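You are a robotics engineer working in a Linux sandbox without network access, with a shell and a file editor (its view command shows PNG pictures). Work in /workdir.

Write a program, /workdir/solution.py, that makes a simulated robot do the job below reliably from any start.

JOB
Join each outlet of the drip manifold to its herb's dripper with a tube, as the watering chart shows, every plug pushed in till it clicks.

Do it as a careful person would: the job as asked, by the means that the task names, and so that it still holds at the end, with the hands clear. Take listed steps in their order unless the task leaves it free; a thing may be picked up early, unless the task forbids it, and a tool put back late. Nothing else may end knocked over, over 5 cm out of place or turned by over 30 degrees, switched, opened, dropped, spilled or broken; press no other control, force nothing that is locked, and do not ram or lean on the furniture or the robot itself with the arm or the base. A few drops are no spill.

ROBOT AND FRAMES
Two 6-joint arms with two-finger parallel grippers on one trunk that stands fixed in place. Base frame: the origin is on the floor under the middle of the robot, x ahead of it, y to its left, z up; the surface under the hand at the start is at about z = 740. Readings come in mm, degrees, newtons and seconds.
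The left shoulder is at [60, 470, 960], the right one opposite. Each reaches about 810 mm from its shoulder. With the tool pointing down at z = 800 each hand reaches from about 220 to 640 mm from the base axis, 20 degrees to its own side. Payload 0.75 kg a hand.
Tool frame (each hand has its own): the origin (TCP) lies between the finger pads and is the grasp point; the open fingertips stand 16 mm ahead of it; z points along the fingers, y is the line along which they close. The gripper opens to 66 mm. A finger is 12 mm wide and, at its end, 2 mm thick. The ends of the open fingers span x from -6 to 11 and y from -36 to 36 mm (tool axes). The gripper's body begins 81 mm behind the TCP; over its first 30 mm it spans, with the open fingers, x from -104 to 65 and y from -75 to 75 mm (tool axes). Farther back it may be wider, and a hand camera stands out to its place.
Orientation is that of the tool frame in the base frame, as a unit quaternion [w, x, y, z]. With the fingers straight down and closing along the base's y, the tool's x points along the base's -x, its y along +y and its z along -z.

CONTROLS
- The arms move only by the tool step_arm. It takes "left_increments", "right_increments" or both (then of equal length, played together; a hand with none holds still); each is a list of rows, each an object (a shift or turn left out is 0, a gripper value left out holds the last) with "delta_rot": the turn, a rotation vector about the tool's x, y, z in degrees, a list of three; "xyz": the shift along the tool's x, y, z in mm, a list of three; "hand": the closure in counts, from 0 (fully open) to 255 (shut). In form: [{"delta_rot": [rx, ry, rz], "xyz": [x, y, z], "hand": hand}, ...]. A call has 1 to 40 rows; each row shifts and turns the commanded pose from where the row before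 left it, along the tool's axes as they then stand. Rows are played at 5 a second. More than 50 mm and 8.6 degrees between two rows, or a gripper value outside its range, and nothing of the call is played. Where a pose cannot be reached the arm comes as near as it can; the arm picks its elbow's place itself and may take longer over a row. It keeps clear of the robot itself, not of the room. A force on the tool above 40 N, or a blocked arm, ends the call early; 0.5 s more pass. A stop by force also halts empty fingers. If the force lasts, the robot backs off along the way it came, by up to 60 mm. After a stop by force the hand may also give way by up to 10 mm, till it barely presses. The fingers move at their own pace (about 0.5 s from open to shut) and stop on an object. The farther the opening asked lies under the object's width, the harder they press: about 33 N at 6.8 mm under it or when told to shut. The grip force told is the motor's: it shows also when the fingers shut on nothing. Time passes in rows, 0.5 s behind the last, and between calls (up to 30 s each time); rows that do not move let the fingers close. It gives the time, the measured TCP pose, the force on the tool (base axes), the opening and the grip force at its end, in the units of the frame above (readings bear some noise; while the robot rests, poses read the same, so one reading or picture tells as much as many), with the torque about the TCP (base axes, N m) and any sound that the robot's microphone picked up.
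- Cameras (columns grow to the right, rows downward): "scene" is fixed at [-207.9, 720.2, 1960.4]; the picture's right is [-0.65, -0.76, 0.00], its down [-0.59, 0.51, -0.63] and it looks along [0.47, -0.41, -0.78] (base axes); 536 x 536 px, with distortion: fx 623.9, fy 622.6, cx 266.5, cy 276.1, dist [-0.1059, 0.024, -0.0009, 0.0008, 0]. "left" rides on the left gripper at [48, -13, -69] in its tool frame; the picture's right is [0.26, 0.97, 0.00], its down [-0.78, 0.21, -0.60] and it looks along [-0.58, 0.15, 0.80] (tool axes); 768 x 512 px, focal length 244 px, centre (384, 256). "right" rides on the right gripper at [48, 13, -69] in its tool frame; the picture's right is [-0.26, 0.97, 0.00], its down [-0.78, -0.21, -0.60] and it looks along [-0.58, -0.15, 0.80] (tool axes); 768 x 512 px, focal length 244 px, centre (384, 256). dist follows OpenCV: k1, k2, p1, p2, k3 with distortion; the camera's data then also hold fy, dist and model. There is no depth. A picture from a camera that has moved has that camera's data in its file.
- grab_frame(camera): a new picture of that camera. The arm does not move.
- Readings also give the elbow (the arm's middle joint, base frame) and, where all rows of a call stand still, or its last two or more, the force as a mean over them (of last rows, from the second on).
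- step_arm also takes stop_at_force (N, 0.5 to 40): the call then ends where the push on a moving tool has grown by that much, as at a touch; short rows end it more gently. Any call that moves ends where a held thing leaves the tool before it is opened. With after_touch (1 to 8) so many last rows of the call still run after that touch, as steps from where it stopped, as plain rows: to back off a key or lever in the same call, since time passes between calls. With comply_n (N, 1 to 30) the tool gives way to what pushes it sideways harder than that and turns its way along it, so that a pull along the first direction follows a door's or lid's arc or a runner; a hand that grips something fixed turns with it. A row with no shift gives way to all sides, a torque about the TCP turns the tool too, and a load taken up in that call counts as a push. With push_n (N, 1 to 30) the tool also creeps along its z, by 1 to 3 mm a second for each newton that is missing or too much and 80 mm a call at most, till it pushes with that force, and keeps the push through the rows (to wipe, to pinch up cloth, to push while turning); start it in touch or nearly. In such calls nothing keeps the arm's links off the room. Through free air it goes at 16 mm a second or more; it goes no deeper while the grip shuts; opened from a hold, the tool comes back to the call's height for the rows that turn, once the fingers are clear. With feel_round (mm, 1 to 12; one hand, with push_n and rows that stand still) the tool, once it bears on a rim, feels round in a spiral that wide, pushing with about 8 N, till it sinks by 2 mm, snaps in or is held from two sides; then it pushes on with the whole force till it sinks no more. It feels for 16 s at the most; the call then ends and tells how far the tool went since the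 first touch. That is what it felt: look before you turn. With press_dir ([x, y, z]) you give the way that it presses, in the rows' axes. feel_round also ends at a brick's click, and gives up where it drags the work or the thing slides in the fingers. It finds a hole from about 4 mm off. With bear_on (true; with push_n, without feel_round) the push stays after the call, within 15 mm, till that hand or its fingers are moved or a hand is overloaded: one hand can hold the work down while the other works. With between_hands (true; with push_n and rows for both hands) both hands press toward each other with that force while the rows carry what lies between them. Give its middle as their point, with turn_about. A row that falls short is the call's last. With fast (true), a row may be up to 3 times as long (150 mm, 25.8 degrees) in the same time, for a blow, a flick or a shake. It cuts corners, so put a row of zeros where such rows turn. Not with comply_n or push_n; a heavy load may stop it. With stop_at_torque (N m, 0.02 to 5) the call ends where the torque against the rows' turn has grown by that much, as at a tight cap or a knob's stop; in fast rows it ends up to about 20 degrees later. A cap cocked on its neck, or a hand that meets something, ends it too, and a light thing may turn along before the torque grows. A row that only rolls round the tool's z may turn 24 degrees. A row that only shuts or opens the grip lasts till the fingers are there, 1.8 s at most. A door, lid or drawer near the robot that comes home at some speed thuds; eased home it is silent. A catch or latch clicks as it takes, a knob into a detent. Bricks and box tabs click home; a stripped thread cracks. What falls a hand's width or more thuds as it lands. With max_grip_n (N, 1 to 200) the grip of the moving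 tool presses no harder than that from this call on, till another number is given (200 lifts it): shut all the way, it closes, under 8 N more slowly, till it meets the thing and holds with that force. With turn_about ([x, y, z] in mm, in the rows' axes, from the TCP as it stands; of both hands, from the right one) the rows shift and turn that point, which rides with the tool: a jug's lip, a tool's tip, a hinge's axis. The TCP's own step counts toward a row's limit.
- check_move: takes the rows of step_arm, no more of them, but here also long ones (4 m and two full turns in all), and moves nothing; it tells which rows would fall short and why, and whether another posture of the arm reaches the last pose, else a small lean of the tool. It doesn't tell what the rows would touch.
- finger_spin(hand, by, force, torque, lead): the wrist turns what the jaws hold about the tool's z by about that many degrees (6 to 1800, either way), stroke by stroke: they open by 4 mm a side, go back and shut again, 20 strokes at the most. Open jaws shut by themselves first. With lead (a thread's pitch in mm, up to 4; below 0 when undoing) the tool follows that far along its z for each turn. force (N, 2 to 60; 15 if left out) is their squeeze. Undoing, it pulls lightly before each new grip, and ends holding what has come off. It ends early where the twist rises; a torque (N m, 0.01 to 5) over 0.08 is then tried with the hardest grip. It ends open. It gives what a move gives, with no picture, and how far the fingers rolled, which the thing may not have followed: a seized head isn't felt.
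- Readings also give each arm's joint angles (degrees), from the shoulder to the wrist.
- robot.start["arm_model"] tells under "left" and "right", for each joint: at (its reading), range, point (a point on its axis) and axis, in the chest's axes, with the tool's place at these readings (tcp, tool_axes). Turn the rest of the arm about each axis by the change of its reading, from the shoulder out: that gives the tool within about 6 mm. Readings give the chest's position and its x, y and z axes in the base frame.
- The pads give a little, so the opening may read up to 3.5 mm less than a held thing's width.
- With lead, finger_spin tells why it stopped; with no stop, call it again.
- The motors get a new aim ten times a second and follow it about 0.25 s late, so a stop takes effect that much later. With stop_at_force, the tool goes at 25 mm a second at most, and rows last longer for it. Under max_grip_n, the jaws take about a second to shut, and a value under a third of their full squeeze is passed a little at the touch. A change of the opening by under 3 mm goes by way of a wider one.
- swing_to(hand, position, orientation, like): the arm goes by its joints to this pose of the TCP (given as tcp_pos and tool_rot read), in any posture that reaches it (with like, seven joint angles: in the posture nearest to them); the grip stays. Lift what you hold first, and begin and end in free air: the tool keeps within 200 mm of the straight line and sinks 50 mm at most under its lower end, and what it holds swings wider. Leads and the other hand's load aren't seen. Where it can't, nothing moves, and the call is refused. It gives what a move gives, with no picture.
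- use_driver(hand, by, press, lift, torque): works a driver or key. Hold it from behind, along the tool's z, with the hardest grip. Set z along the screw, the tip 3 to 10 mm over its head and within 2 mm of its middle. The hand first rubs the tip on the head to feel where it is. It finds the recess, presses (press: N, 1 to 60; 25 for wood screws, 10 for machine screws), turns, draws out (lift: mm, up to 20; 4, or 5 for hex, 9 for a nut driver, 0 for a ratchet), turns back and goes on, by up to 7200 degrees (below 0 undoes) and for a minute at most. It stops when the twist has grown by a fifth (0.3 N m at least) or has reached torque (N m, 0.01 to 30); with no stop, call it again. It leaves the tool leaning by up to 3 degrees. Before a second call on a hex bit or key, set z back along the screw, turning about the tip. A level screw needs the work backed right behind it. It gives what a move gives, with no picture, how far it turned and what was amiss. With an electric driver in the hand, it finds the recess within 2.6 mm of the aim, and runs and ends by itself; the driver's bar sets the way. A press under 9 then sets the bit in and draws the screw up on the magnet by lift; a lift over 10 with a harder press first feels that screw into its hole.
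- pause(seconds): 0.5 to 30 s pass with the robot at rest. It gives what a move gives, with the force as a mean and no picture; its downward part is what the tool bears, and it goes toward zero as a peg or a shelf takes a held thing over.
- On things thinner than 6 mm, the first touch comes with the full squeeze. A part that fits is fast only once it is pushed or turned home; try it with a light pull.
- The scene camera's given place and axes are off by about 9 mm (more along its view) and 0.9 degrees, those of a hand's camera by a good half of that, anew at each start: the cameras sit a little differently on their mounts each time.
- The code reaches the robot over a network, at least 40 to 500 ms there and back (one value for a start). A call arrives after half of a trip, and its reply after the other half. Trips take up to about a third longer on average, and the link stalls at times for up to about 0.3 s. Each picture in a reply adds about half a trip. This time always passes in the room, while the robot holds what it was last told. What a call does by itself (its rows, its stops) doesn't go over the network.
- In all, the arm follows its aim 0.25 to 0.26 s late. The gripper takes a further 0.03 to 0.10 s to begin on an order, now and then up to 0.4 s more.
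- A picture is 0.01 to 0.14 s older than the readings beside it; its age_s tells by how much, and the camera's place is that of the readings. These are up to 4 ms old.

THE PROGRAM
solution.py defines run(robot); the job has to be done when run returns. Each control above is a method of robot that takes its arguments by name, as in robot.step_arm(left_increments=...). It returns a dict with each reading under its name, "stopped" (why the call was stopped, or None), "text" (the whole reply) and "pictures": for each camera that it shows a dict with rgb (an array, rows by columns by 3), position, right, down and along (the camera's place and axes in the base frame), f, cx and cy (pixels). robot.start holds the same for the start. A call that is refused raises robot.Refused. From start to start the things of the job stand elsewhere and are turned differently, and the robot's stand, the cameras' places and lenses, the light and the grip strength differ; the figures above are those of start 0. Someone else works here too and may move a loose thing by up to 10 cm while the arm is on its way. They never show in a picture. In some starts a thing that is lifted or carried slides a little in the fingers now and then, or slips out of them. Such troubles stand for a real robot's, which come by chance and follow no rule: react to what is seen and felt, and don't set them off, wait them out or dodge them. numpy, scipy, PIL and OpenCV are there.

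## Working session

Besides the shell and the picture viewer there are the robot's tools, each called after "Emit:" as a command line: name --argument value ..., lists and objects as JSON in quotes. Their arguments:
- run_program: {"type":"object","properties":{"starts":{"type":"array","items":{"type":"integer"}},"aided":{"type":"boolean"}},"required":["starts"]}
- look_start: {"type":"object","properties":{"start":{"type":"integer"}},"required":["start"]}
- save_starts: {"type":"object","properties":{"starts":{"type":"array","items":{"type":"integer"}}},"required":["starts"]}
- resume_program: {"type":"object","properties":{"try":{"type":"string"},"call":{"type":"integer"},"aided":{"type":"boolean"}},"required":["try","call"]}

Start 0 reads:
time: 0.0
left_tcp_pos: [458.7, 344.8, 1022.5]
left_tool_rot: [-0.01, 0.001, 1.0, 0.003]
left_wrist_force: [-0.4, 0.3, -1.1]
left_moment: [-0.01, 0.0, 0.01]
left_gripper_width: 65.9
left_grip_force: 0.0
left_joint angles: [17.4, 12.4, 0.0, 81.0, 0.0, 87.9, 17.3]
left_elbow: [177.0, 433.1, 1240.0]
right_tcp_pos: [350.5, -10.2, 955.1]
right_tool_rot: [-0.007, -0.004, 1.0, -0.011]
right_wrist_force: [0.8, -0.9, 1.1]
right_moment: [-0.01, 0.03, 0.03]
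right_gripper_width: 65.9
right_grip_force: 0.0
right_joint angles: [57.7, 43.5, 0.0, 43.1, 0.1, 94.9, 57.2]
right_elbow: [193.0, -259.1, 1137.2]
chest position: [0.0, 0.1, 959.8]
chest axes: [[1.0, 0.0, 0.0], [0.0, 1.0, 0.0], [0.0, 0.0, 1.0]]
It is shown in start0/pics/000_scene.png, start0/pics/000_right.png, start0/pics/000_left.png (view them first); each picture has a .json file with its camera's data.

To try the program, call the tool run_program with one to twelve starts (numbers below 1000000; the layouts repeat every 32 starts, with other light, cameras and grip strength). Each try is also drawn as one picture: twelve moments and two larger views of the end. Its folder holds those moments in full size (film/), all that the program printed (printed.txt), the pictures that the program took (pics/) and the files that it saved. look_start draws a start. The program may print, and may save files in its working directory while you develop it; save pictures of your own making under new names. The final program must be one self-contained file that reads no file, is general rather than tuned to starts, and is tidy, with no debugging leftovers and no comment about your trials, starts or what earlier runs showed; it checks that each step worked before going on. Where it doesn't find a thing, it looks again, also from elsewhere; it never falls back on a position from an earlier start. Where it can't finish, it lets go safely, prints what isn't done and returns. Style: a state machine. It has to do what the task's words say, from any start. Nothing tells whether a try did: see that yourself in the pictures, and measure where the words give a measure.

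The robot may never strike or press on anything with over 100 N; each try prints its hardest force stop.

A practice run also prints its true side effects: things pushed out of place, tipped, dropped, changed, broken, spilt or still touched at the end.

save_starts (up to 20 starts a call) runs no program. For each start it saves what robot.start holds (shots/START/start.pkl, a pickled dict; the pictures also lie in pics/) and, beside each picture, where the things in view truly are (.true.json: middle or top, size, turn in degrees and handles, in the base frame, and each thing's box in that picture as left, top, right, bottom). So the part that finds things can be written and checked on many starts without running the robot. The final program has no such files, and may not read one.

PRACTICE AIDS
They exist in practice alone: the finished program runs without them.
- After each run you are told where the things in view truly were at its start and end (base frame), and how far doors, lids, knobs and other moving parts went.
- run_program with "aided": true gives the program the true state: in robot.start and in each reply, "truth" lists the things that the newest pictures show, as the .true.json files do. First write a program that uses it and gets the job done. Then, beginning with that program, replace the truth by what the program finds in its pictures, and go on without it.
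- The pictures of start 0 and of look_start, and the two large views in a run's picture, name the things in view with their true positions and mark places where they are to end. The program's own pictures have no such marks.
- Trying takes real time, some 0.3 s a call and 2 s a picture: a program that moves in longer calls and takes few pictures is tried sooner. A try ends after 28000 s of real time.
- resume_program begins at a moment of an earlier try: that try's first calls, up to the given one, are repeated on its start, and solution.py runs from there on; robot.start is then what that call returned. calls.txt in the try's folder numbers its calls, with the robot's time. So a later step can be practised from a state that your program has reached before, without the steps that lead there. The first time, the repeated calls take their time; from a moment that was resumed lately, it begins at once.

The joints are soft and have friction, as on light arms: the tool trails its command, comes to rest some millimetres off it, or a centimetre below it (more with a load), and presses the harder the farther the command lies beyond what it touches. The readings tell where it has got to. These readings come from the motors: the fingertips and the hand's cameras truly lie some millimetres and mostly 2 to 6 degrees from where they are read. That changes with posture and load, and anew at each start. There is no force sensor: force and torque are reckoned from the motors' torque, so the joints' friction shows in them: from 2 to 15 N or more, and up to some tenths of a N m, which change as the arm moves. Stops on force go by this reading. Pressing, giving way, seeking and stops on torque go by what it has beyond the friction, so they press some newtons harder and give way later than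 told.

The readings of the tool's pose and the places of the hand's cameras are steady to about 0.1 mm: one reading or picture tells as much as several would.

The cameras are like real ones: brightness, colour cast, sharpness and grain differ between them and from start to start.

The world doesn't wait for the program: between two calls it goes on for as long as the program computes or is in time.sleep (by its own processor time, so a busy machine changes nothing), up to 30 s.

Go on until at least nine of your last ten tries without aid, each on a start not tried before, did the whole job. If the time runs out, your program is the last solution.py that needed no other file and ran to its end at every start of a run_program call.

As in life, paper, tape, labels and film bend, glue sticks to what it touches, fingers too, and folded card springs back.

```bash
cd /workdir; ls -laR . | head -50; cat start0/pics/*.json; nproc; free -g; python3 -c "import cv2, scipy, numpy; print(cv2.__version__, scipy.__version__, numpy.__version__)"; pip list 2>/dev/null
```

```text
.:
total 16
drwxr-xr-x  4 agent agent 4096 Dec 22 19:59 .
drwxr-xr-x 22 root  root  4096 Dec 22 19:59 ..
drwxr-xr-x  2 agent agent 4096 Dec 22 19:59 pics
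drwxr-xr-x  3 agent agent 4096 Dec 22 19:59 start0

./pics:
total 8
drwxr-xr-x 2 agent agent 4096 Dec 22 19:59 .
drwxr-xr-x 4 agent agent 4096 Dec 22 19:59 ..

./start0:
total 12
drwxr-xr-x 3 agent agent 4096 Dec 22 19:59 .
drwxr-xr-x 4 agent agent 4096 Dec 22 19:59 ..
drwxr-xr-x 2 agent agent 4096 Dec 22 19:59 pics

./start0/pics:
total 1624
drwxr-xr-x 2 agent agent   4096 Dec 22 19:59 .
drwxr-xr-x 3 agent agent   4096 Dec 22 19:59 ..
-rw-r--r-- 1 agent agent    195 Jan  1  1970 000_left.json
-rw-r--r-- 1 agent agent 627109 Jan  1  1970 000_left.png
-rw-r--r-- 1 agent agent    195 Jan  1  1970 000_right.json
-rw-r--r-- 1 agent agent 565002 Jan  1  1970 000_right.png
-rw-r--r-- 1 agent agent    275 Jan  1  1970 000_scene.json
-rw-r--r-- 1 agent agent 446150 Jan  1  1970 000_scene.png
{"position": [412.3, 332.8, 1092.4], "right": [-0.2541, 0.9671, 0.0111], "down": [0.7874, 0.2002, 0.583], "along": [0.5616, 0.1569, -0.8124], "f": 243.9, "cx": 384.0, "cy": 256.0, "age_s": 0.089}{"position": [303.1, 2.2, 1024.9], "right": [0.2481, 0.9684, -0.0233], "down": [0.7847, -0.1869, 0.591], "along": [0.5679, -0.1649, -0.8064], "f": 243.9, "cx": 384.0, "cy": 256.0, "age_s": 0.086}{"position": [-207.9, 720.2, 1960.4], "right": [-0.6539, -0.7566, 0.0], "down": [-0.5889, 0.509, -0.6278], "along": [0.4749, -0.4105, -0.7784], "f": 623.9, "cx": 266.5, "cy": 276.1, "fy": 622.6, "dist": [-0.1059, 0.024, -0.0009, 0.0008, 0], "model": "radial", "age_s": 0.097}2
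               total        used        free      shared  buff/cache   available
Mem:               3           0           3           0           0           3
Swap:              0           0           0
4.12.0 1.16.1 2.3.5
```

View /workdir/start0/pics/000_scene.png

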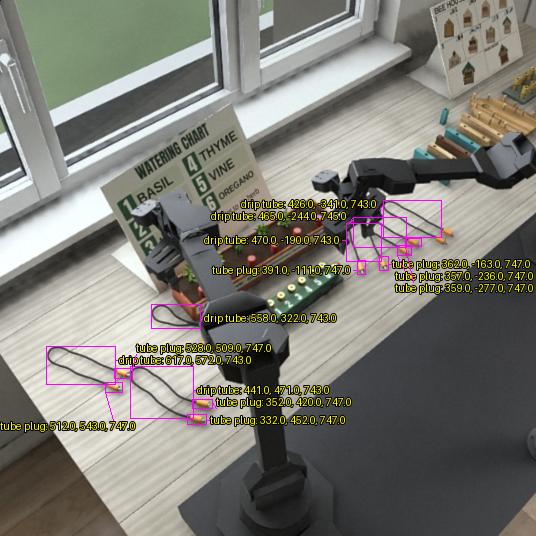

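View /workdir/start0/pics/000_right.png

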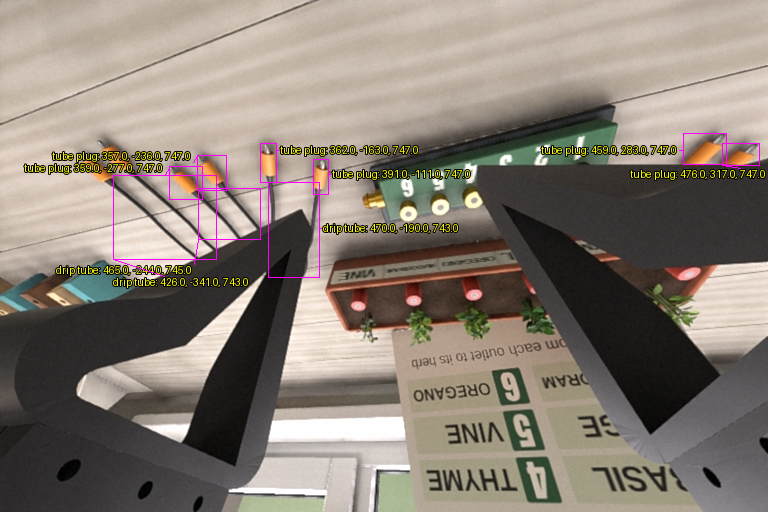

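View /workdir/start0/pics/000_left.png

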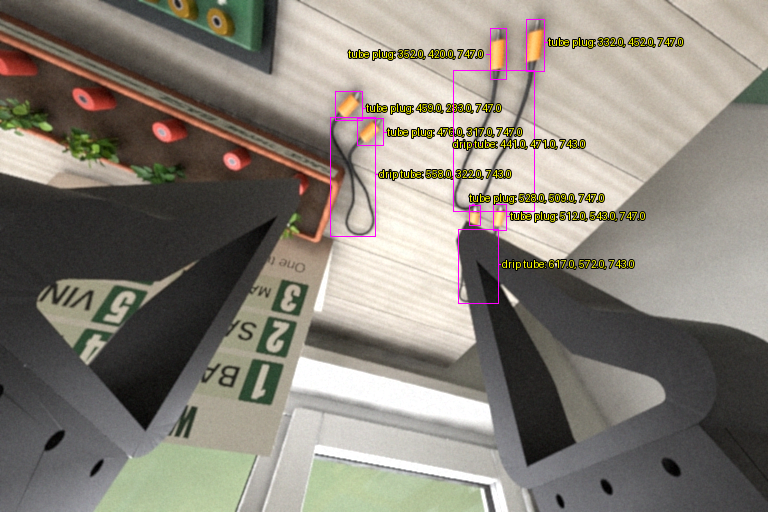

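Emit:
save_starts --starts '[0,1,2,3,4,5,6,7,8,9,10,11,12,13,14,15]'

```text
shots/0: start.pkl, pics/000_scene.true.json, pics/000_right.true.json, pics/000_left.true.json
shots/1: start.pkl, pics/000_scene.true.json, pics/000_right.true.json, pics/000_left.true.json
shots/2: start.pkl, pics/000_scene.true.json, pics/000_right.true.json, pics/000_left.true.json
shots/3: start.pkl, pics/000_scene.true.json, pics/000_right.true.json, pics/000_left.true.json
shots/4: start.pkl, pics/000_scene.true.json, pics/000_right.true.json, pics/000_left.true.json
shots/5: start.pkl, pics/000_scene.true.json, pics/000_right.true.json, pics/000_left.true.json
shots/6: start.pkl, pics/000_scene.true.json, pics/000_right.true.json, pics/000_left.true.json
shots/7: start.pkl, pics/000_scene.true.json, pics/000_right.true.json, pics/000_left.true.json
shots/8: start.pkl, pics/000_scene.true.json, pics/000_right.true.json, pics/000_left.true.json
shots/9: start.pkl, pics/000_scene.true.json, pics/000_right.true.json, pics/000_left.true.json
shots/10: start.pkl, pics/000_scene.true.json, pics/000_right.true.json, pics/000_left.true.json
shots/11: start.pkl, pics/000_scene.true.json, pics/000_right.true.json, pics/000_left.true.json
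shots/12: start.pkl, pics/000_scene.true.json, pics/000_right.true.json, pics/000_left.true.json
shots/13: start.pkl, pics/000_scene.true.json, pics/000_right.true.json, pics/000_left.true.json
shots/14: start.pkl, pics/000_scene.true.json, pics/000_right.true.json, pics/000_left.true.json
shots/15: start.pkl, pics/000_scene.true.json, pics/000_right.true.json, pics/000_left.true.json
```

Emit:
look_start --start 1

```text
time: 0.0
left_tcp_pos: [345.3, 236.2, 1083.8]
left_tool_rot: [-0.008, 0.001, 1.0, 0.005]
left_wrist_force: [-0.3, 0.3, -0.6]
left_moment: [0.01, -0.02, 0.03]
left_gripper_width: 66.0
left_grip_force: 0.1
left_joint angles: [39.2, 2.8, 0.0, 82.1, 0.1, 96.3, 39.1]
left_elbow: [116.9, 423.1, 1257.0]
right_tcp_pos: [350.5, -12.8, 956.2]
right_tool_rot: [-0.006, -0.004, 1.0, -0.011]
right_wrist_force: [-0.1, -1.0, 0.6]
right_moment: [0.03, 0.01, 0.01]
right_gripper_width: 66.0
right_grip_force: 0.1
right_joint angles: [57.6, 42.5, 0.0, 44.6, 0.0, 94.3, 57.0]
right_elbow: [192.0, -262.0, 1141.0]
chest position: [-0.0, -0.1, 960.0]
chest axes: [[1.0, 0.0004, 0.0], [-0.0004, 1.0, 0.0], [0.0, 0.0, 1.0]]
pictures: runs/002_start1/pics/000_scene.png, runs/002_start1/pics/000_right.png, runs/002_start1/pics/000_left.png
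```

```bash
cd /workdir; ls shots/0 shots/0/pics; for c in scene right left; do echo $c; cat shots/0/pics/000_$c.true.json; echo; done; python3 -c "
import pickle
d=pickle.load(open('shots/0/start.pkl','rb'))
for k,v in d.items():
    if k=='pictures':
        for c,p in v.items(): print(c,{a:(b if a!='rgb' else b.shape) for a,b in p.items()})
    else: print(k,repr(v))
"
```

```text
shots/0:
pics
start.pkl

shots/0/pics:
000_left.json
000_left.png
000_left.true.json
000_right.json
000_right.png
000_right.true.json
000_scene.json
000_scene.png
000_scene.true.json
scene
{"time_s": 0.0, "things": [{"name": "drip tube", "centre": [558.0, 322.0, 743.0], "corners": [[476.0, 274.0, 747.0], [481.0, 272.0, 746.0], [632.0, 343.0, 742.0], [618.0, 367.0, 742.0]], "top_z": 747.0, "box": [151, 304, 200, 328]}, {"name": "tube plug", "centre": [476.0, 317.0, 747.0], "size": [14.0, 14.0, 42.0], "yaw": -117.0, "tilt": 90, "foot_top_z": [740.0, 754.0]}, {"name": "tube plug", "centre": [459.0, 283.0, 747.0], "size": [14.0, 14.0, 42.0], "yaw": -117.0, "tilt": 90, "foot_top_z": [740.0, 754.0]}, {"name": "drip tube", "centre": [441.0, 471.0, 743.0], "corners": [[348.0, 462.0, 747.0], [368.0, 430.0, 747.0], [522.0, 475.0, 742.0], [514.0, 499.0, 742.0]], "top_z": 747.0, "box": [130, 366, 193, 418]}, {"name": "tube plug", "centre": [332.0, 452.0, 747.0], "size": [14.0, 14.0, 42.0], "yaw": -57.0, "tilt": 90, "foot_top_z": [740.0, 754.0], "box": [187, 414, 206, 424]}, {"name": "tube plug", "centre": [352.0, 420.0, 747.0], "size": [14.0, 14.0, 42.0], "yaw": -57.0, "tilt": 90, "foot_top_z": [740.0, 754.0], "box": [192, 399, 212, 408]}, {"name": "drip tube", "centre": [617.0, 572.0, 743.0], "corners": [[529.0, 551.0, 747.0], [546.0, 517.0, 747.0], [694.0, 595.0, 742.0], [681.0, 617.0, 742.0]], "top_z":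 747.0, "box": [46, 346, 115, 384]}, {"name": "tube plug", "centre": [512.0, 543.0, 747.0], "size": [14.0, 14.0, 42.0], "yaw": -64.0, "tilt": 90, "foot_top_z": [740.0, 754.0], "box": [105, 382, 122, 392]}, {"name": "tube plug", "centre": [528.0, 509.0, 747.0], "size": [14.0, 14.0, 42.0], "yaw": -64.0, "tilt": 91, "foot_top_z": [740.0, 755.0], "box": [114, 368, 132, 378]}, {"name": "drip tube", "centre": [470.0, -190.0, 743.0], "corners": [[380.0, -171.0, 747.0], [533.0, -241.0, 742.0], [542.0, -218.0, 742.0], [407.0, -122.0, 747.0]], "top_z": 747.0, "box": [346, 223, 381, 261]}, {"name": "tube plug", "centre": [391.0, -111.0, 747.0], "size": [14.0, 14.0, 42.0], "yaw": -124.0, "tilt": 90, "foot_top_z": [740.0, 754.0], "box": [357, 260, 365, 274]}, {"name": "tube plug", "centre": [362.0, -163.0, 747.0], "size": [14.0, 14.0, 42.0], "yaw": -116.0, "tilt": 90, "foot_top_z": [740.0, 754.0], "box": [379, 256, 388, 270]}, {"name": "drip tube", "centre": [465.0, -244.0, 745.0], "corners": [[376.0, -234.0, 747.0], [378.0, -273.0, 747.0], [545.0, -249.0, 744.0], [541.0, -225.0, 748.0]], "top_z": 749.0, "box": [353, 217, 406, 247]}, {"name": "tube plug", "centre": [357.0, -236.0, 747.0], "size": [14.0, 14.0, 42.0], "yaw": -85.0, "tilt": 89, "foot_top_z": [739.0, 755.0], "box": [397, 245, 411, 255]}, {"name": "tube plug", "centre": [359.0, -277.0, 747.0], "size": [14.0, 14.0, 42.0], "yaw": -80.0, "tilt": 90, "foot_top_z": [739.0, 755.0], "box": [405, 238, 421, 246]}, {"name": "drip tube", "centre": [426.0, -341.0, 743.0], "corners": [[336.0, -334.0, 747.0], [341.0, -371.0, 747.0], [506.0, -344.0, 742.0], [501.0, -320.0, 742.0]], "top_z": 747.0, "box": [383, 200, 441, 237]}]}
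right
{"time_s": 0.0, "things": [{"name": "drip tube", "centre": [558.0, 322.0, 743.0], "corners": [[476.0, 274.0, 747.0], [481.0, 272.0, 746.0], [632.0, 343.0, 742.0], [618.0, 367.0, 742.0]], "top_z": 747.0}, {"name": "tube plug", "centre": [476.0, 317.0, 747.0], "size": [14.0, 14.0, 42.0], "yaw": -117.0, "tilt": 90, "foot_top_z": [740.0, 754.0], "box": [722, 143, 759, 165]}, {"name": "tube plug", "centre": [459.0, 283.0, 747.0], "size": [14.0, 14.0, 42.0], "yaw": -117.0, "tilt": 90, "foot_top_z": [740.0, 754.0], "box": [683, 133, 726, 164]}, {"name": "drip tube", "centre": [441.0, 471.0, 743.0], "corners": [[348.0, 462.0, 747.0], [368.0, 430.0, 747.0], [522.0, 475.0, 742.0], [514.0, 499.0, 742.0]], "top_z": 747.0}, {"name": "tube plug", "centre": [332.0, 452.0, 747.0], "size": [14.0, 14.0, 42.0], "yaw": -57.0, "tilt": 90, "foot_top_z": [740.0, 754.0]}, {"name": "tube plug", "centre": [352.0, 420.0, 747.0], "size": [14.0, 14.0, 42.0], "yaw": -57.0, "tilt": 90, "foot_top_z": [740.0, 754.0]}, {"name": "drip tube", "centre": [617.0, 572.0, 743.0], "corners": [[529.0, 551.0, 747.0], [546.0, 517.0, 747.0], [694.0, 595.0, 742.0], [681.0, 617.0, 742.0]], "top_z": 747.0}, {"name": "tube plug", "centre": [512.0, 543.0, 747.0], "size": [14.0, 14.0, 42.0], "yaw": -64.0, "tilt": 90, "foot_top_z": [740.0, 754.0]}, {"name": "tube plug", "centre": [528.0, 509.0, 747.0], "size": [14.0, 14.0, 42.0], "yaw": -64.0, "tilt": 91, "foot_top_z": [740.0, 755.0]}, {"name": "drip tube", "centre": [470.0, -190.0, 743.0], "corners": [[380.0, -171.0, 747.0], [533.0, -241.0, 742.0], [542.0, -218.0, 742.0], [407.0, -122.0, 747.0]], "top_z": 747.0, "box": [268, 182, 319, 277]}, {"name": "tube plug", "centre": [391.0, -111.0, 747.0], "size": [14.0, 14.0, 42.0], "yaw": -124.0, "tilt": 90, "foot_top_z": [740.0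, 754.0], "box": [313, 159, 328, 194]}, {"name": "tube plug", "centre": [362.0, -163.0, 747.0], "size": [14.0, 14.0, 42.0], "yaw": -116.0, "tilt": 90, "foot_top_z": [740.0, 754.0], "box": [260, 143, 276, 182]}, {"name": "drip tube", "centre": [465.0, -244.0, 745.0], "corners": [[376.0, -234.0, 747.0], [378.0, -273.0, 747.0], [545.0, -249.0, 744.0], [541.0, -225.0, 748.0]], "top_z": 749.0, "box": [198, 188, 260, 239]}, {"name": "tube plug", "centre": [357.0, -236.0, 747.0], "size": [14.0, 14.0, 42.0], "yaw": -85.0, "tilt": 89, "foot_top_z": [739.0, 755.0], "box": [197, 155, 226, 190]}, {"name": "tube plug", "centre": [359.0, -277.0, 747.0], "size": [14.0, 14.0, 42.0], "yaw": -80.0, "tilt": 90, "foot_top_z": [739.0, 755.0], "box": [169, 166, 202, 199]}, {"name": "drip tube", "centre": [426.0, -341.0, 743.0], "corners": [[336.0, -334.0, 747.0], [341.0, -371.0, 747.0], [506.0, -344.0, 742.0], [501.0, -320.0, 742.0]], "top_z": 747.0, "box": [113, 175, 216, 259]}]}
left
{"time_s": 0.0, "things": [{"name": "drip tube", "centre": [558.0, 322.0, 743.0], "corners": [[476.0, 274.0, 747.0], [481.0, 272.0, 746.0], [632.0, 343.0, 742.0], [618.0, 367.0, 742.0]], "top_z": 747.0, "box": [330, 117, 375, 236]}, {"name": "tube plug", "centre": [476.0, 317.0, 747.0], "size": [14.0, 14.0, 42.0], "yaw": -117.0, "tilt": 90, "foot_top_z": [740.0, 754.0], "box": [357, 118, 383, 145]}, {"name": "tube plug", "centre": [459.0, 283.0, 747.0], "size": [14.0, 14.0, 42.0], "yaw": -117.0, "tilt": 90, "foot_top_z": [740.0, 754.0], "box": [335, 91, 362, 120]}, {"name": "drip tube", "centre": [441.0, 471.0, 743.0], "corners": [[348.0, 462.0, 747.0], [368.0, 430.0, 747.0], [522.0, 475.0, 742.0], [514.0, 499.0, 742.0]], "top_z": 747.0, "box": [453, 70, 534, 211]}, {"name": "tube plug", "centre": [332.0, 452.0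, 747.0], "size": [14.0, 14.0, 42.0], "yaw": -57.0, "tilt": 90, "foot_top_z": [740.0, 754.0], "box": [526, 19, 544, 71]}, {"name": "tube plug", "centre": [352.0, 420.0, 747.0], "size": [14.0, 14.0, 42.0], "yaw": -57.0, "tilt": 90, "foot_top_z": [740.0, 754.0], "box": [490, 28, 506, 79]}, {"name": "drip tube", "centre": [617.0, 572.0, 743.0], "corners": [[529.0, 551.0, 747.0], [546.0, 517.0, 747.0], [694.0, 595.0, 742.0], [681.0, 617.0, 742.0]], "top_z": 747.0, "box": [458, 229, 498, 303]}, {"name": "tube plug", "centre": [512.0, 543.0, 747.0], "size": [14.0, 14.0, 42.0], "yaw": -64.0, "tilt": 90, "foot_top_z": [740.0, 754.0], "box": [493, 204, 506, 230]}, {"name": "tube plug", "centre": [528.0, 509.0, 747.0], "size": [14.0, 14.0, 42.0], "yaw": -64.0, "tilt": 91, "foot_top_z": [740.0, 755.0], "box": [469, 205, 480, 225]}, {"name": "drip tube", "centre": [470.0, -190.0, 743.0], "corners": [[380.0, -171.0, 747.0], [533.0, -241.0, 742.0], [542.0, -218.0, 742.0], [407.0, -122.0, 747.0]], "top_z": 747.0}, {"name": "tube plug", "centre": [391.0, -111.0, 747.0], "size": [14.0, 14.0, 42.0], "yaw": -124.0, "tilt": 90, "foot_top_z": [740.0, 754.0]}, {"name": "tube plug", "centre": [362.0, -163.0, 747.0], "size": [14.0, 14.0, 42.0], "yaw": -116.0, "tilt": 90, "foot_top_z": [740.0, 754.0]}, {"name": "drip tube", "centre": [465.0, -244.0, 745.0], "corners": [[376.0, -234.0, 747.0], [378.0, -273.0, 747.0], [545.0, -249.0, 744.0], [541.0, -225.0, 748.0]], "top_z": 749.0}, {"name": "tube plug", "centre": [357.0, -236.0, 747.0], "size": [14.0, 14.0, 42.0], "yaw": -85.0, "tilt": 89, "foot_top_z": [739.0, 755.0]}, {"name": "tube plug", "centre": [359.0, -277.0, 747.0], "size": [14.0, 14.0, 42.0], "yaw": -80.0, "tilt": 90, "foot_top_z": [739.0, 755.0]}, {"name": "drip tube", "centre": [426.0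, -341.0, 743.0], "corners": [[336.0, -334.0, 747.0], [341.0, -371.0, 747.0], [506.0, -344.0, 742.0], [501.0, -320.0, 742.0]], "top_z": 747.0}]}
stopped None
text 'time: 0.0\nleft_tcp_pos: [458.7, 344.8, 1022.5]\nleft_tool_rot: [-0.01, 0.001, 1.0, 0.003]\nleft_wrist_force: [-0.4, 0.3, -1.1]\nleft_moment: [-0.01, 0.0, 0.01]\nleft_gripper_width: 65.9\nleft_grip_force: 0.0\nleft_joint angles: [17.4, 12.4, 0.0, 81.0, 0.0, 87.9, 17.3]\nleft_elbow: [177.0, 433.1, 1240.0]\nright_tcp_pos: [350.5, -10.2, 955.1]\nright_tool_rot: [-0.007, -0.004, 1.0, -0.011]\nright_wrist_force: [0.8, -0.9, 1.1]\nright_moment: [-0.01, 0.03, 0.03]\nright_gripper_width: 65.9\nright_grip_force: 0.0\nright_joint angles: [57.7, 43.5, 0.0, 43.1, 0.1, 94.9, 57.2]\nright_elbow: [193.0, -259.1, 1137.2]\nchest position: [0.0, 0.1, 959.8]\nchest axes: [[1.0, 0.0, 0.0], [0.0, 1.0, 0.0], [0.0, 0.0, 1.0]]'
time 0.0
left_tcp_pos [458.7, 344.8, 1022.5]
left_tool_rot [-0.01, 0.001, 1.0, 0.003]
left_wrist_force [-0.4, 0.3, -1.1]
left_moment [-0.01, 0.0, 0.01]
left_gripper_width 65.9
left_grip_force 0.0
left_joint angles [17.4, 12.4, 0.0, 81.0, 0.0, 87.9, 17.3]
left_elbow [177.0, 433.1, 1240.0]
right_tcp_pos [350.5, -10.2, 955.1]
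right_tool_rot [-0.007, -0.004, 1.0, -0.011]
right_wrist_force [0.8, -0.9, 1.1]
right_moment [-0.01, 0.03, 0.03]
right_gripper_width 65.9
right_grip_force 0.0
right_joint angles [57.7, 43.5, 0.0, 43.1, 0.1, 94.9, 57.2]
right_elbow [193.0, -259.1, 1137.2]
chest position [0.0, 0.1, 959.8]
chest axes [[1.0, 0.0, 0.0], [0.0, 1.0, 0.0], [0.0, 0.0, 1.0]]
scene {'position': array([-207.9,  720.2, 1960.4]), 'right': array([-0.6539, -0.7566,  0.    ]), 'down': array([-0.5889,  0.509 , -0.6278]), 'along': array([ 0.4749, -0.4105, -0.7784]), 'f': 623.9, 'cx': 266.5, 'cy': 276.1, 'fy': 622.6, 'dist': array([-0.1059,  0.024 , -0.0009,  0.0008,  0.    ]), 'model': 'radial', 'age_s': 0.097, 'rgb': (536, 536, 3)}
right {'position': array([ 303.1,    2.2, 1024.9]), 'right': array([ 0.2481,  0.9684, -0.0233]), 'down': array([ 0.7847, -0.1869,  0.591 ]), 'along': array([ 0.5679, -0.1649, -0.8064]), 'f': 243.9, 'cx': 384.0, 'cy': 256.0, 'age_s': 0.086, 'rgb': (512, 768, 3)}
left {'position': array([ 412.3,  332.8, 1092.4]), 'right': array([-0.2541,  0.9671,  0.0111]), 'down': array([0.7874, 0.2002, 0.583 ]), 'along': array([ 0.5616,  0.1569, -0.8124]), 'f': 243.9, 'cx': 384.0, 'cy': 256.0, 'age_s': 0.089, 'rgb': (512, 768, 3)}
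arm_model {'left': {'at': [17.45, 12.44, 0.0, 80.97, 0.02, 87.88, 17.31], 'range': [[-175.0, 175.0], [-104.0, 70.0], [0.0, 0.0], [2.0, 178.0], [-175.0, 175.0], [-105.0, 126.0], [-175.0, 175.0]], 'point': [[60.0, 470.0, -48.0], [60.0, 470.0, 0.0], [60.0, 470.0, 0.0], [177.1, 433.2, 280.1], [367.6, 373.3, 268.2], [462.8, 343.4, 262.3], [460.6, 344.1, 157.5]], 'axis': [[0.0, 0.0, -1.0], [0.2998, 0.954, 0.0], [0.0, 0.0, 0.0], [0.2998, 0.954, 0.0], [-0.9523, 0.2993, 0.0596], [0.2998, 0.954, -0.0004], [0.0216, -0.0063, 0.9997]], 'slides': [False, False, False, False, False, False, False], 'tcp': [458.6, 344.7, 62.6], 'tool_axes': [[-0.9998, 0.0014, 0.0208], [0.0015, 1.0, 0.0063], [-0.0208, 0.0063, -0.9998]]}, 'right': {'at': [57.7, 43.48, 0.0, 43.06, 0.08, 94.95, 57.19], 'range': [[-175.0, 175.0], [-104.0, 70.0], [0.0, 0.0], [2.0, 178.0], [-175.0, 175.0], [-105.0, 126.0], [-175.0, 175.0]], 'point': [[60.0, -470.0, -48.1], [60.0, -470.0, 0.0], [60.0, -470.0, 0.0], [193.4, -259.0, 176.7], [300.1, -90.2, 188.8], [353.4, -5.9, 194.8], [351.8, -8.1, 90.1]], 'axis': [[0.0, 0.0, 1.0], [-0.8453, 0.5343, 0.0], [0.0, 0.0, 0.0], [-0.8453, 0.5343, 0.0], [0.5333, 0.8437, 0.0604], [-0.8453, 0.5342, 0.0014], [-0.015, -0.0212, -0.9997]], 'slides': [False, False, False, False, False, False, False], 'tcp': [350.5, -10.1, -4.9], 'tool_axes': [[-0.9999, -0.0081, 0.0144], [-0.0084, 0.9997, -0.0211], [-0.0142, -0.0212, -0.9997]]}}
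```

Emit:
save_starts --starts '[16,17,18,19,20,21,22,23,24,25,26,27,28,29,30,31]'

```text
shots/16: start.pkl, pics/000_scene.true.json, pics/000_right.true.json, pics/000_left.true.json
shots/17: start.pkl, pics/000_scene.true.json, pics/000_right.true.json, pics/000_left.true.json
shots/18: start.pkl, pics/000_scene.true.json, pics/000_right.true.json, pics/000_left.true.json
shots/19: start.pkl, pics/000_scene.true.json, pics/000_right.true.json, pics/000_left.true.json
shots/20: start.pkl, pics/000_scene.true.json, pics/000_right.true.json, pics/000_left.true.json
shots/21: start.pkl, pics/000_scene.true.json, pics/000_right.true.json, pics/000_left.true.json
shots/22: start.pkl, pics/000_scene.true.json, pics/000_right.true.json, pics/000_left.true.json
shots/23: start.pkl, pics/000_scene.true.json, pics/000_right.true.json, pics/000_left.true.json
shots/24: start.pkl, pics/000_scene.true.json, pics/000_right.true.json, pics/000_left.true.json
shots/25: start.pkl, pics/000_scene.true.json, pics/000_right.true.json, pics/000_left.true.json
shots/26: start.pkl, pics/000_scene.true.json, pics/000_right.true.json, pics/000_left.true.json
shots/27: start.pkl, pics/000_scene.true.json, pics/000_right.true.json, pics/000_left.true.json
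shots/28: start.pkl, pics/000_scene.true.json, pics/000_right.true.json, pics/000_left.true.json
shots/29: start.pkl, pics/000_scene.true.json, pics/000_right.true.json, pics/000_left.true.json
shots/30: start.pkl, pics/000_scene.true.json, pics/000_right.true.json, pics/000_left.true.json
shots/31: start.pkl, pics/000_scene.true.json, pics/000_right.true.json, pics/000_left.true.json
```

```bash
cd /workdir; mkdir -p dev; cat > dev/mont.py <<'E'
import pickle, numpy as np, cv2, sys
def load(s): return pickle.load(open(f'/workdir/shots/{s}/start.pkl','rb'))
if __name__=='__main__':
    cam=sys.argv[1]; ss=[int(a) for a in sys.argv[3:]]; n=int(sys.argv[2])
    ims=[load(s)['pictures'][cam]['rgb'] for s in ss]
    rows=[np.hstack(ims[i:i+n]) for i in range(0,len(ims),n)]
    cv2.imwrite('/workdir/dev/m.png',np.vstack(rows)[...,::-1])
E
python3 dev/mont.py scene 3 0 1 2 3 4 5 6 7 8; cp dev/m.png dev/m1.png;  python3 dev/mont.py right 2 0 1 2 3 4 5
```

```text
(no output)
```

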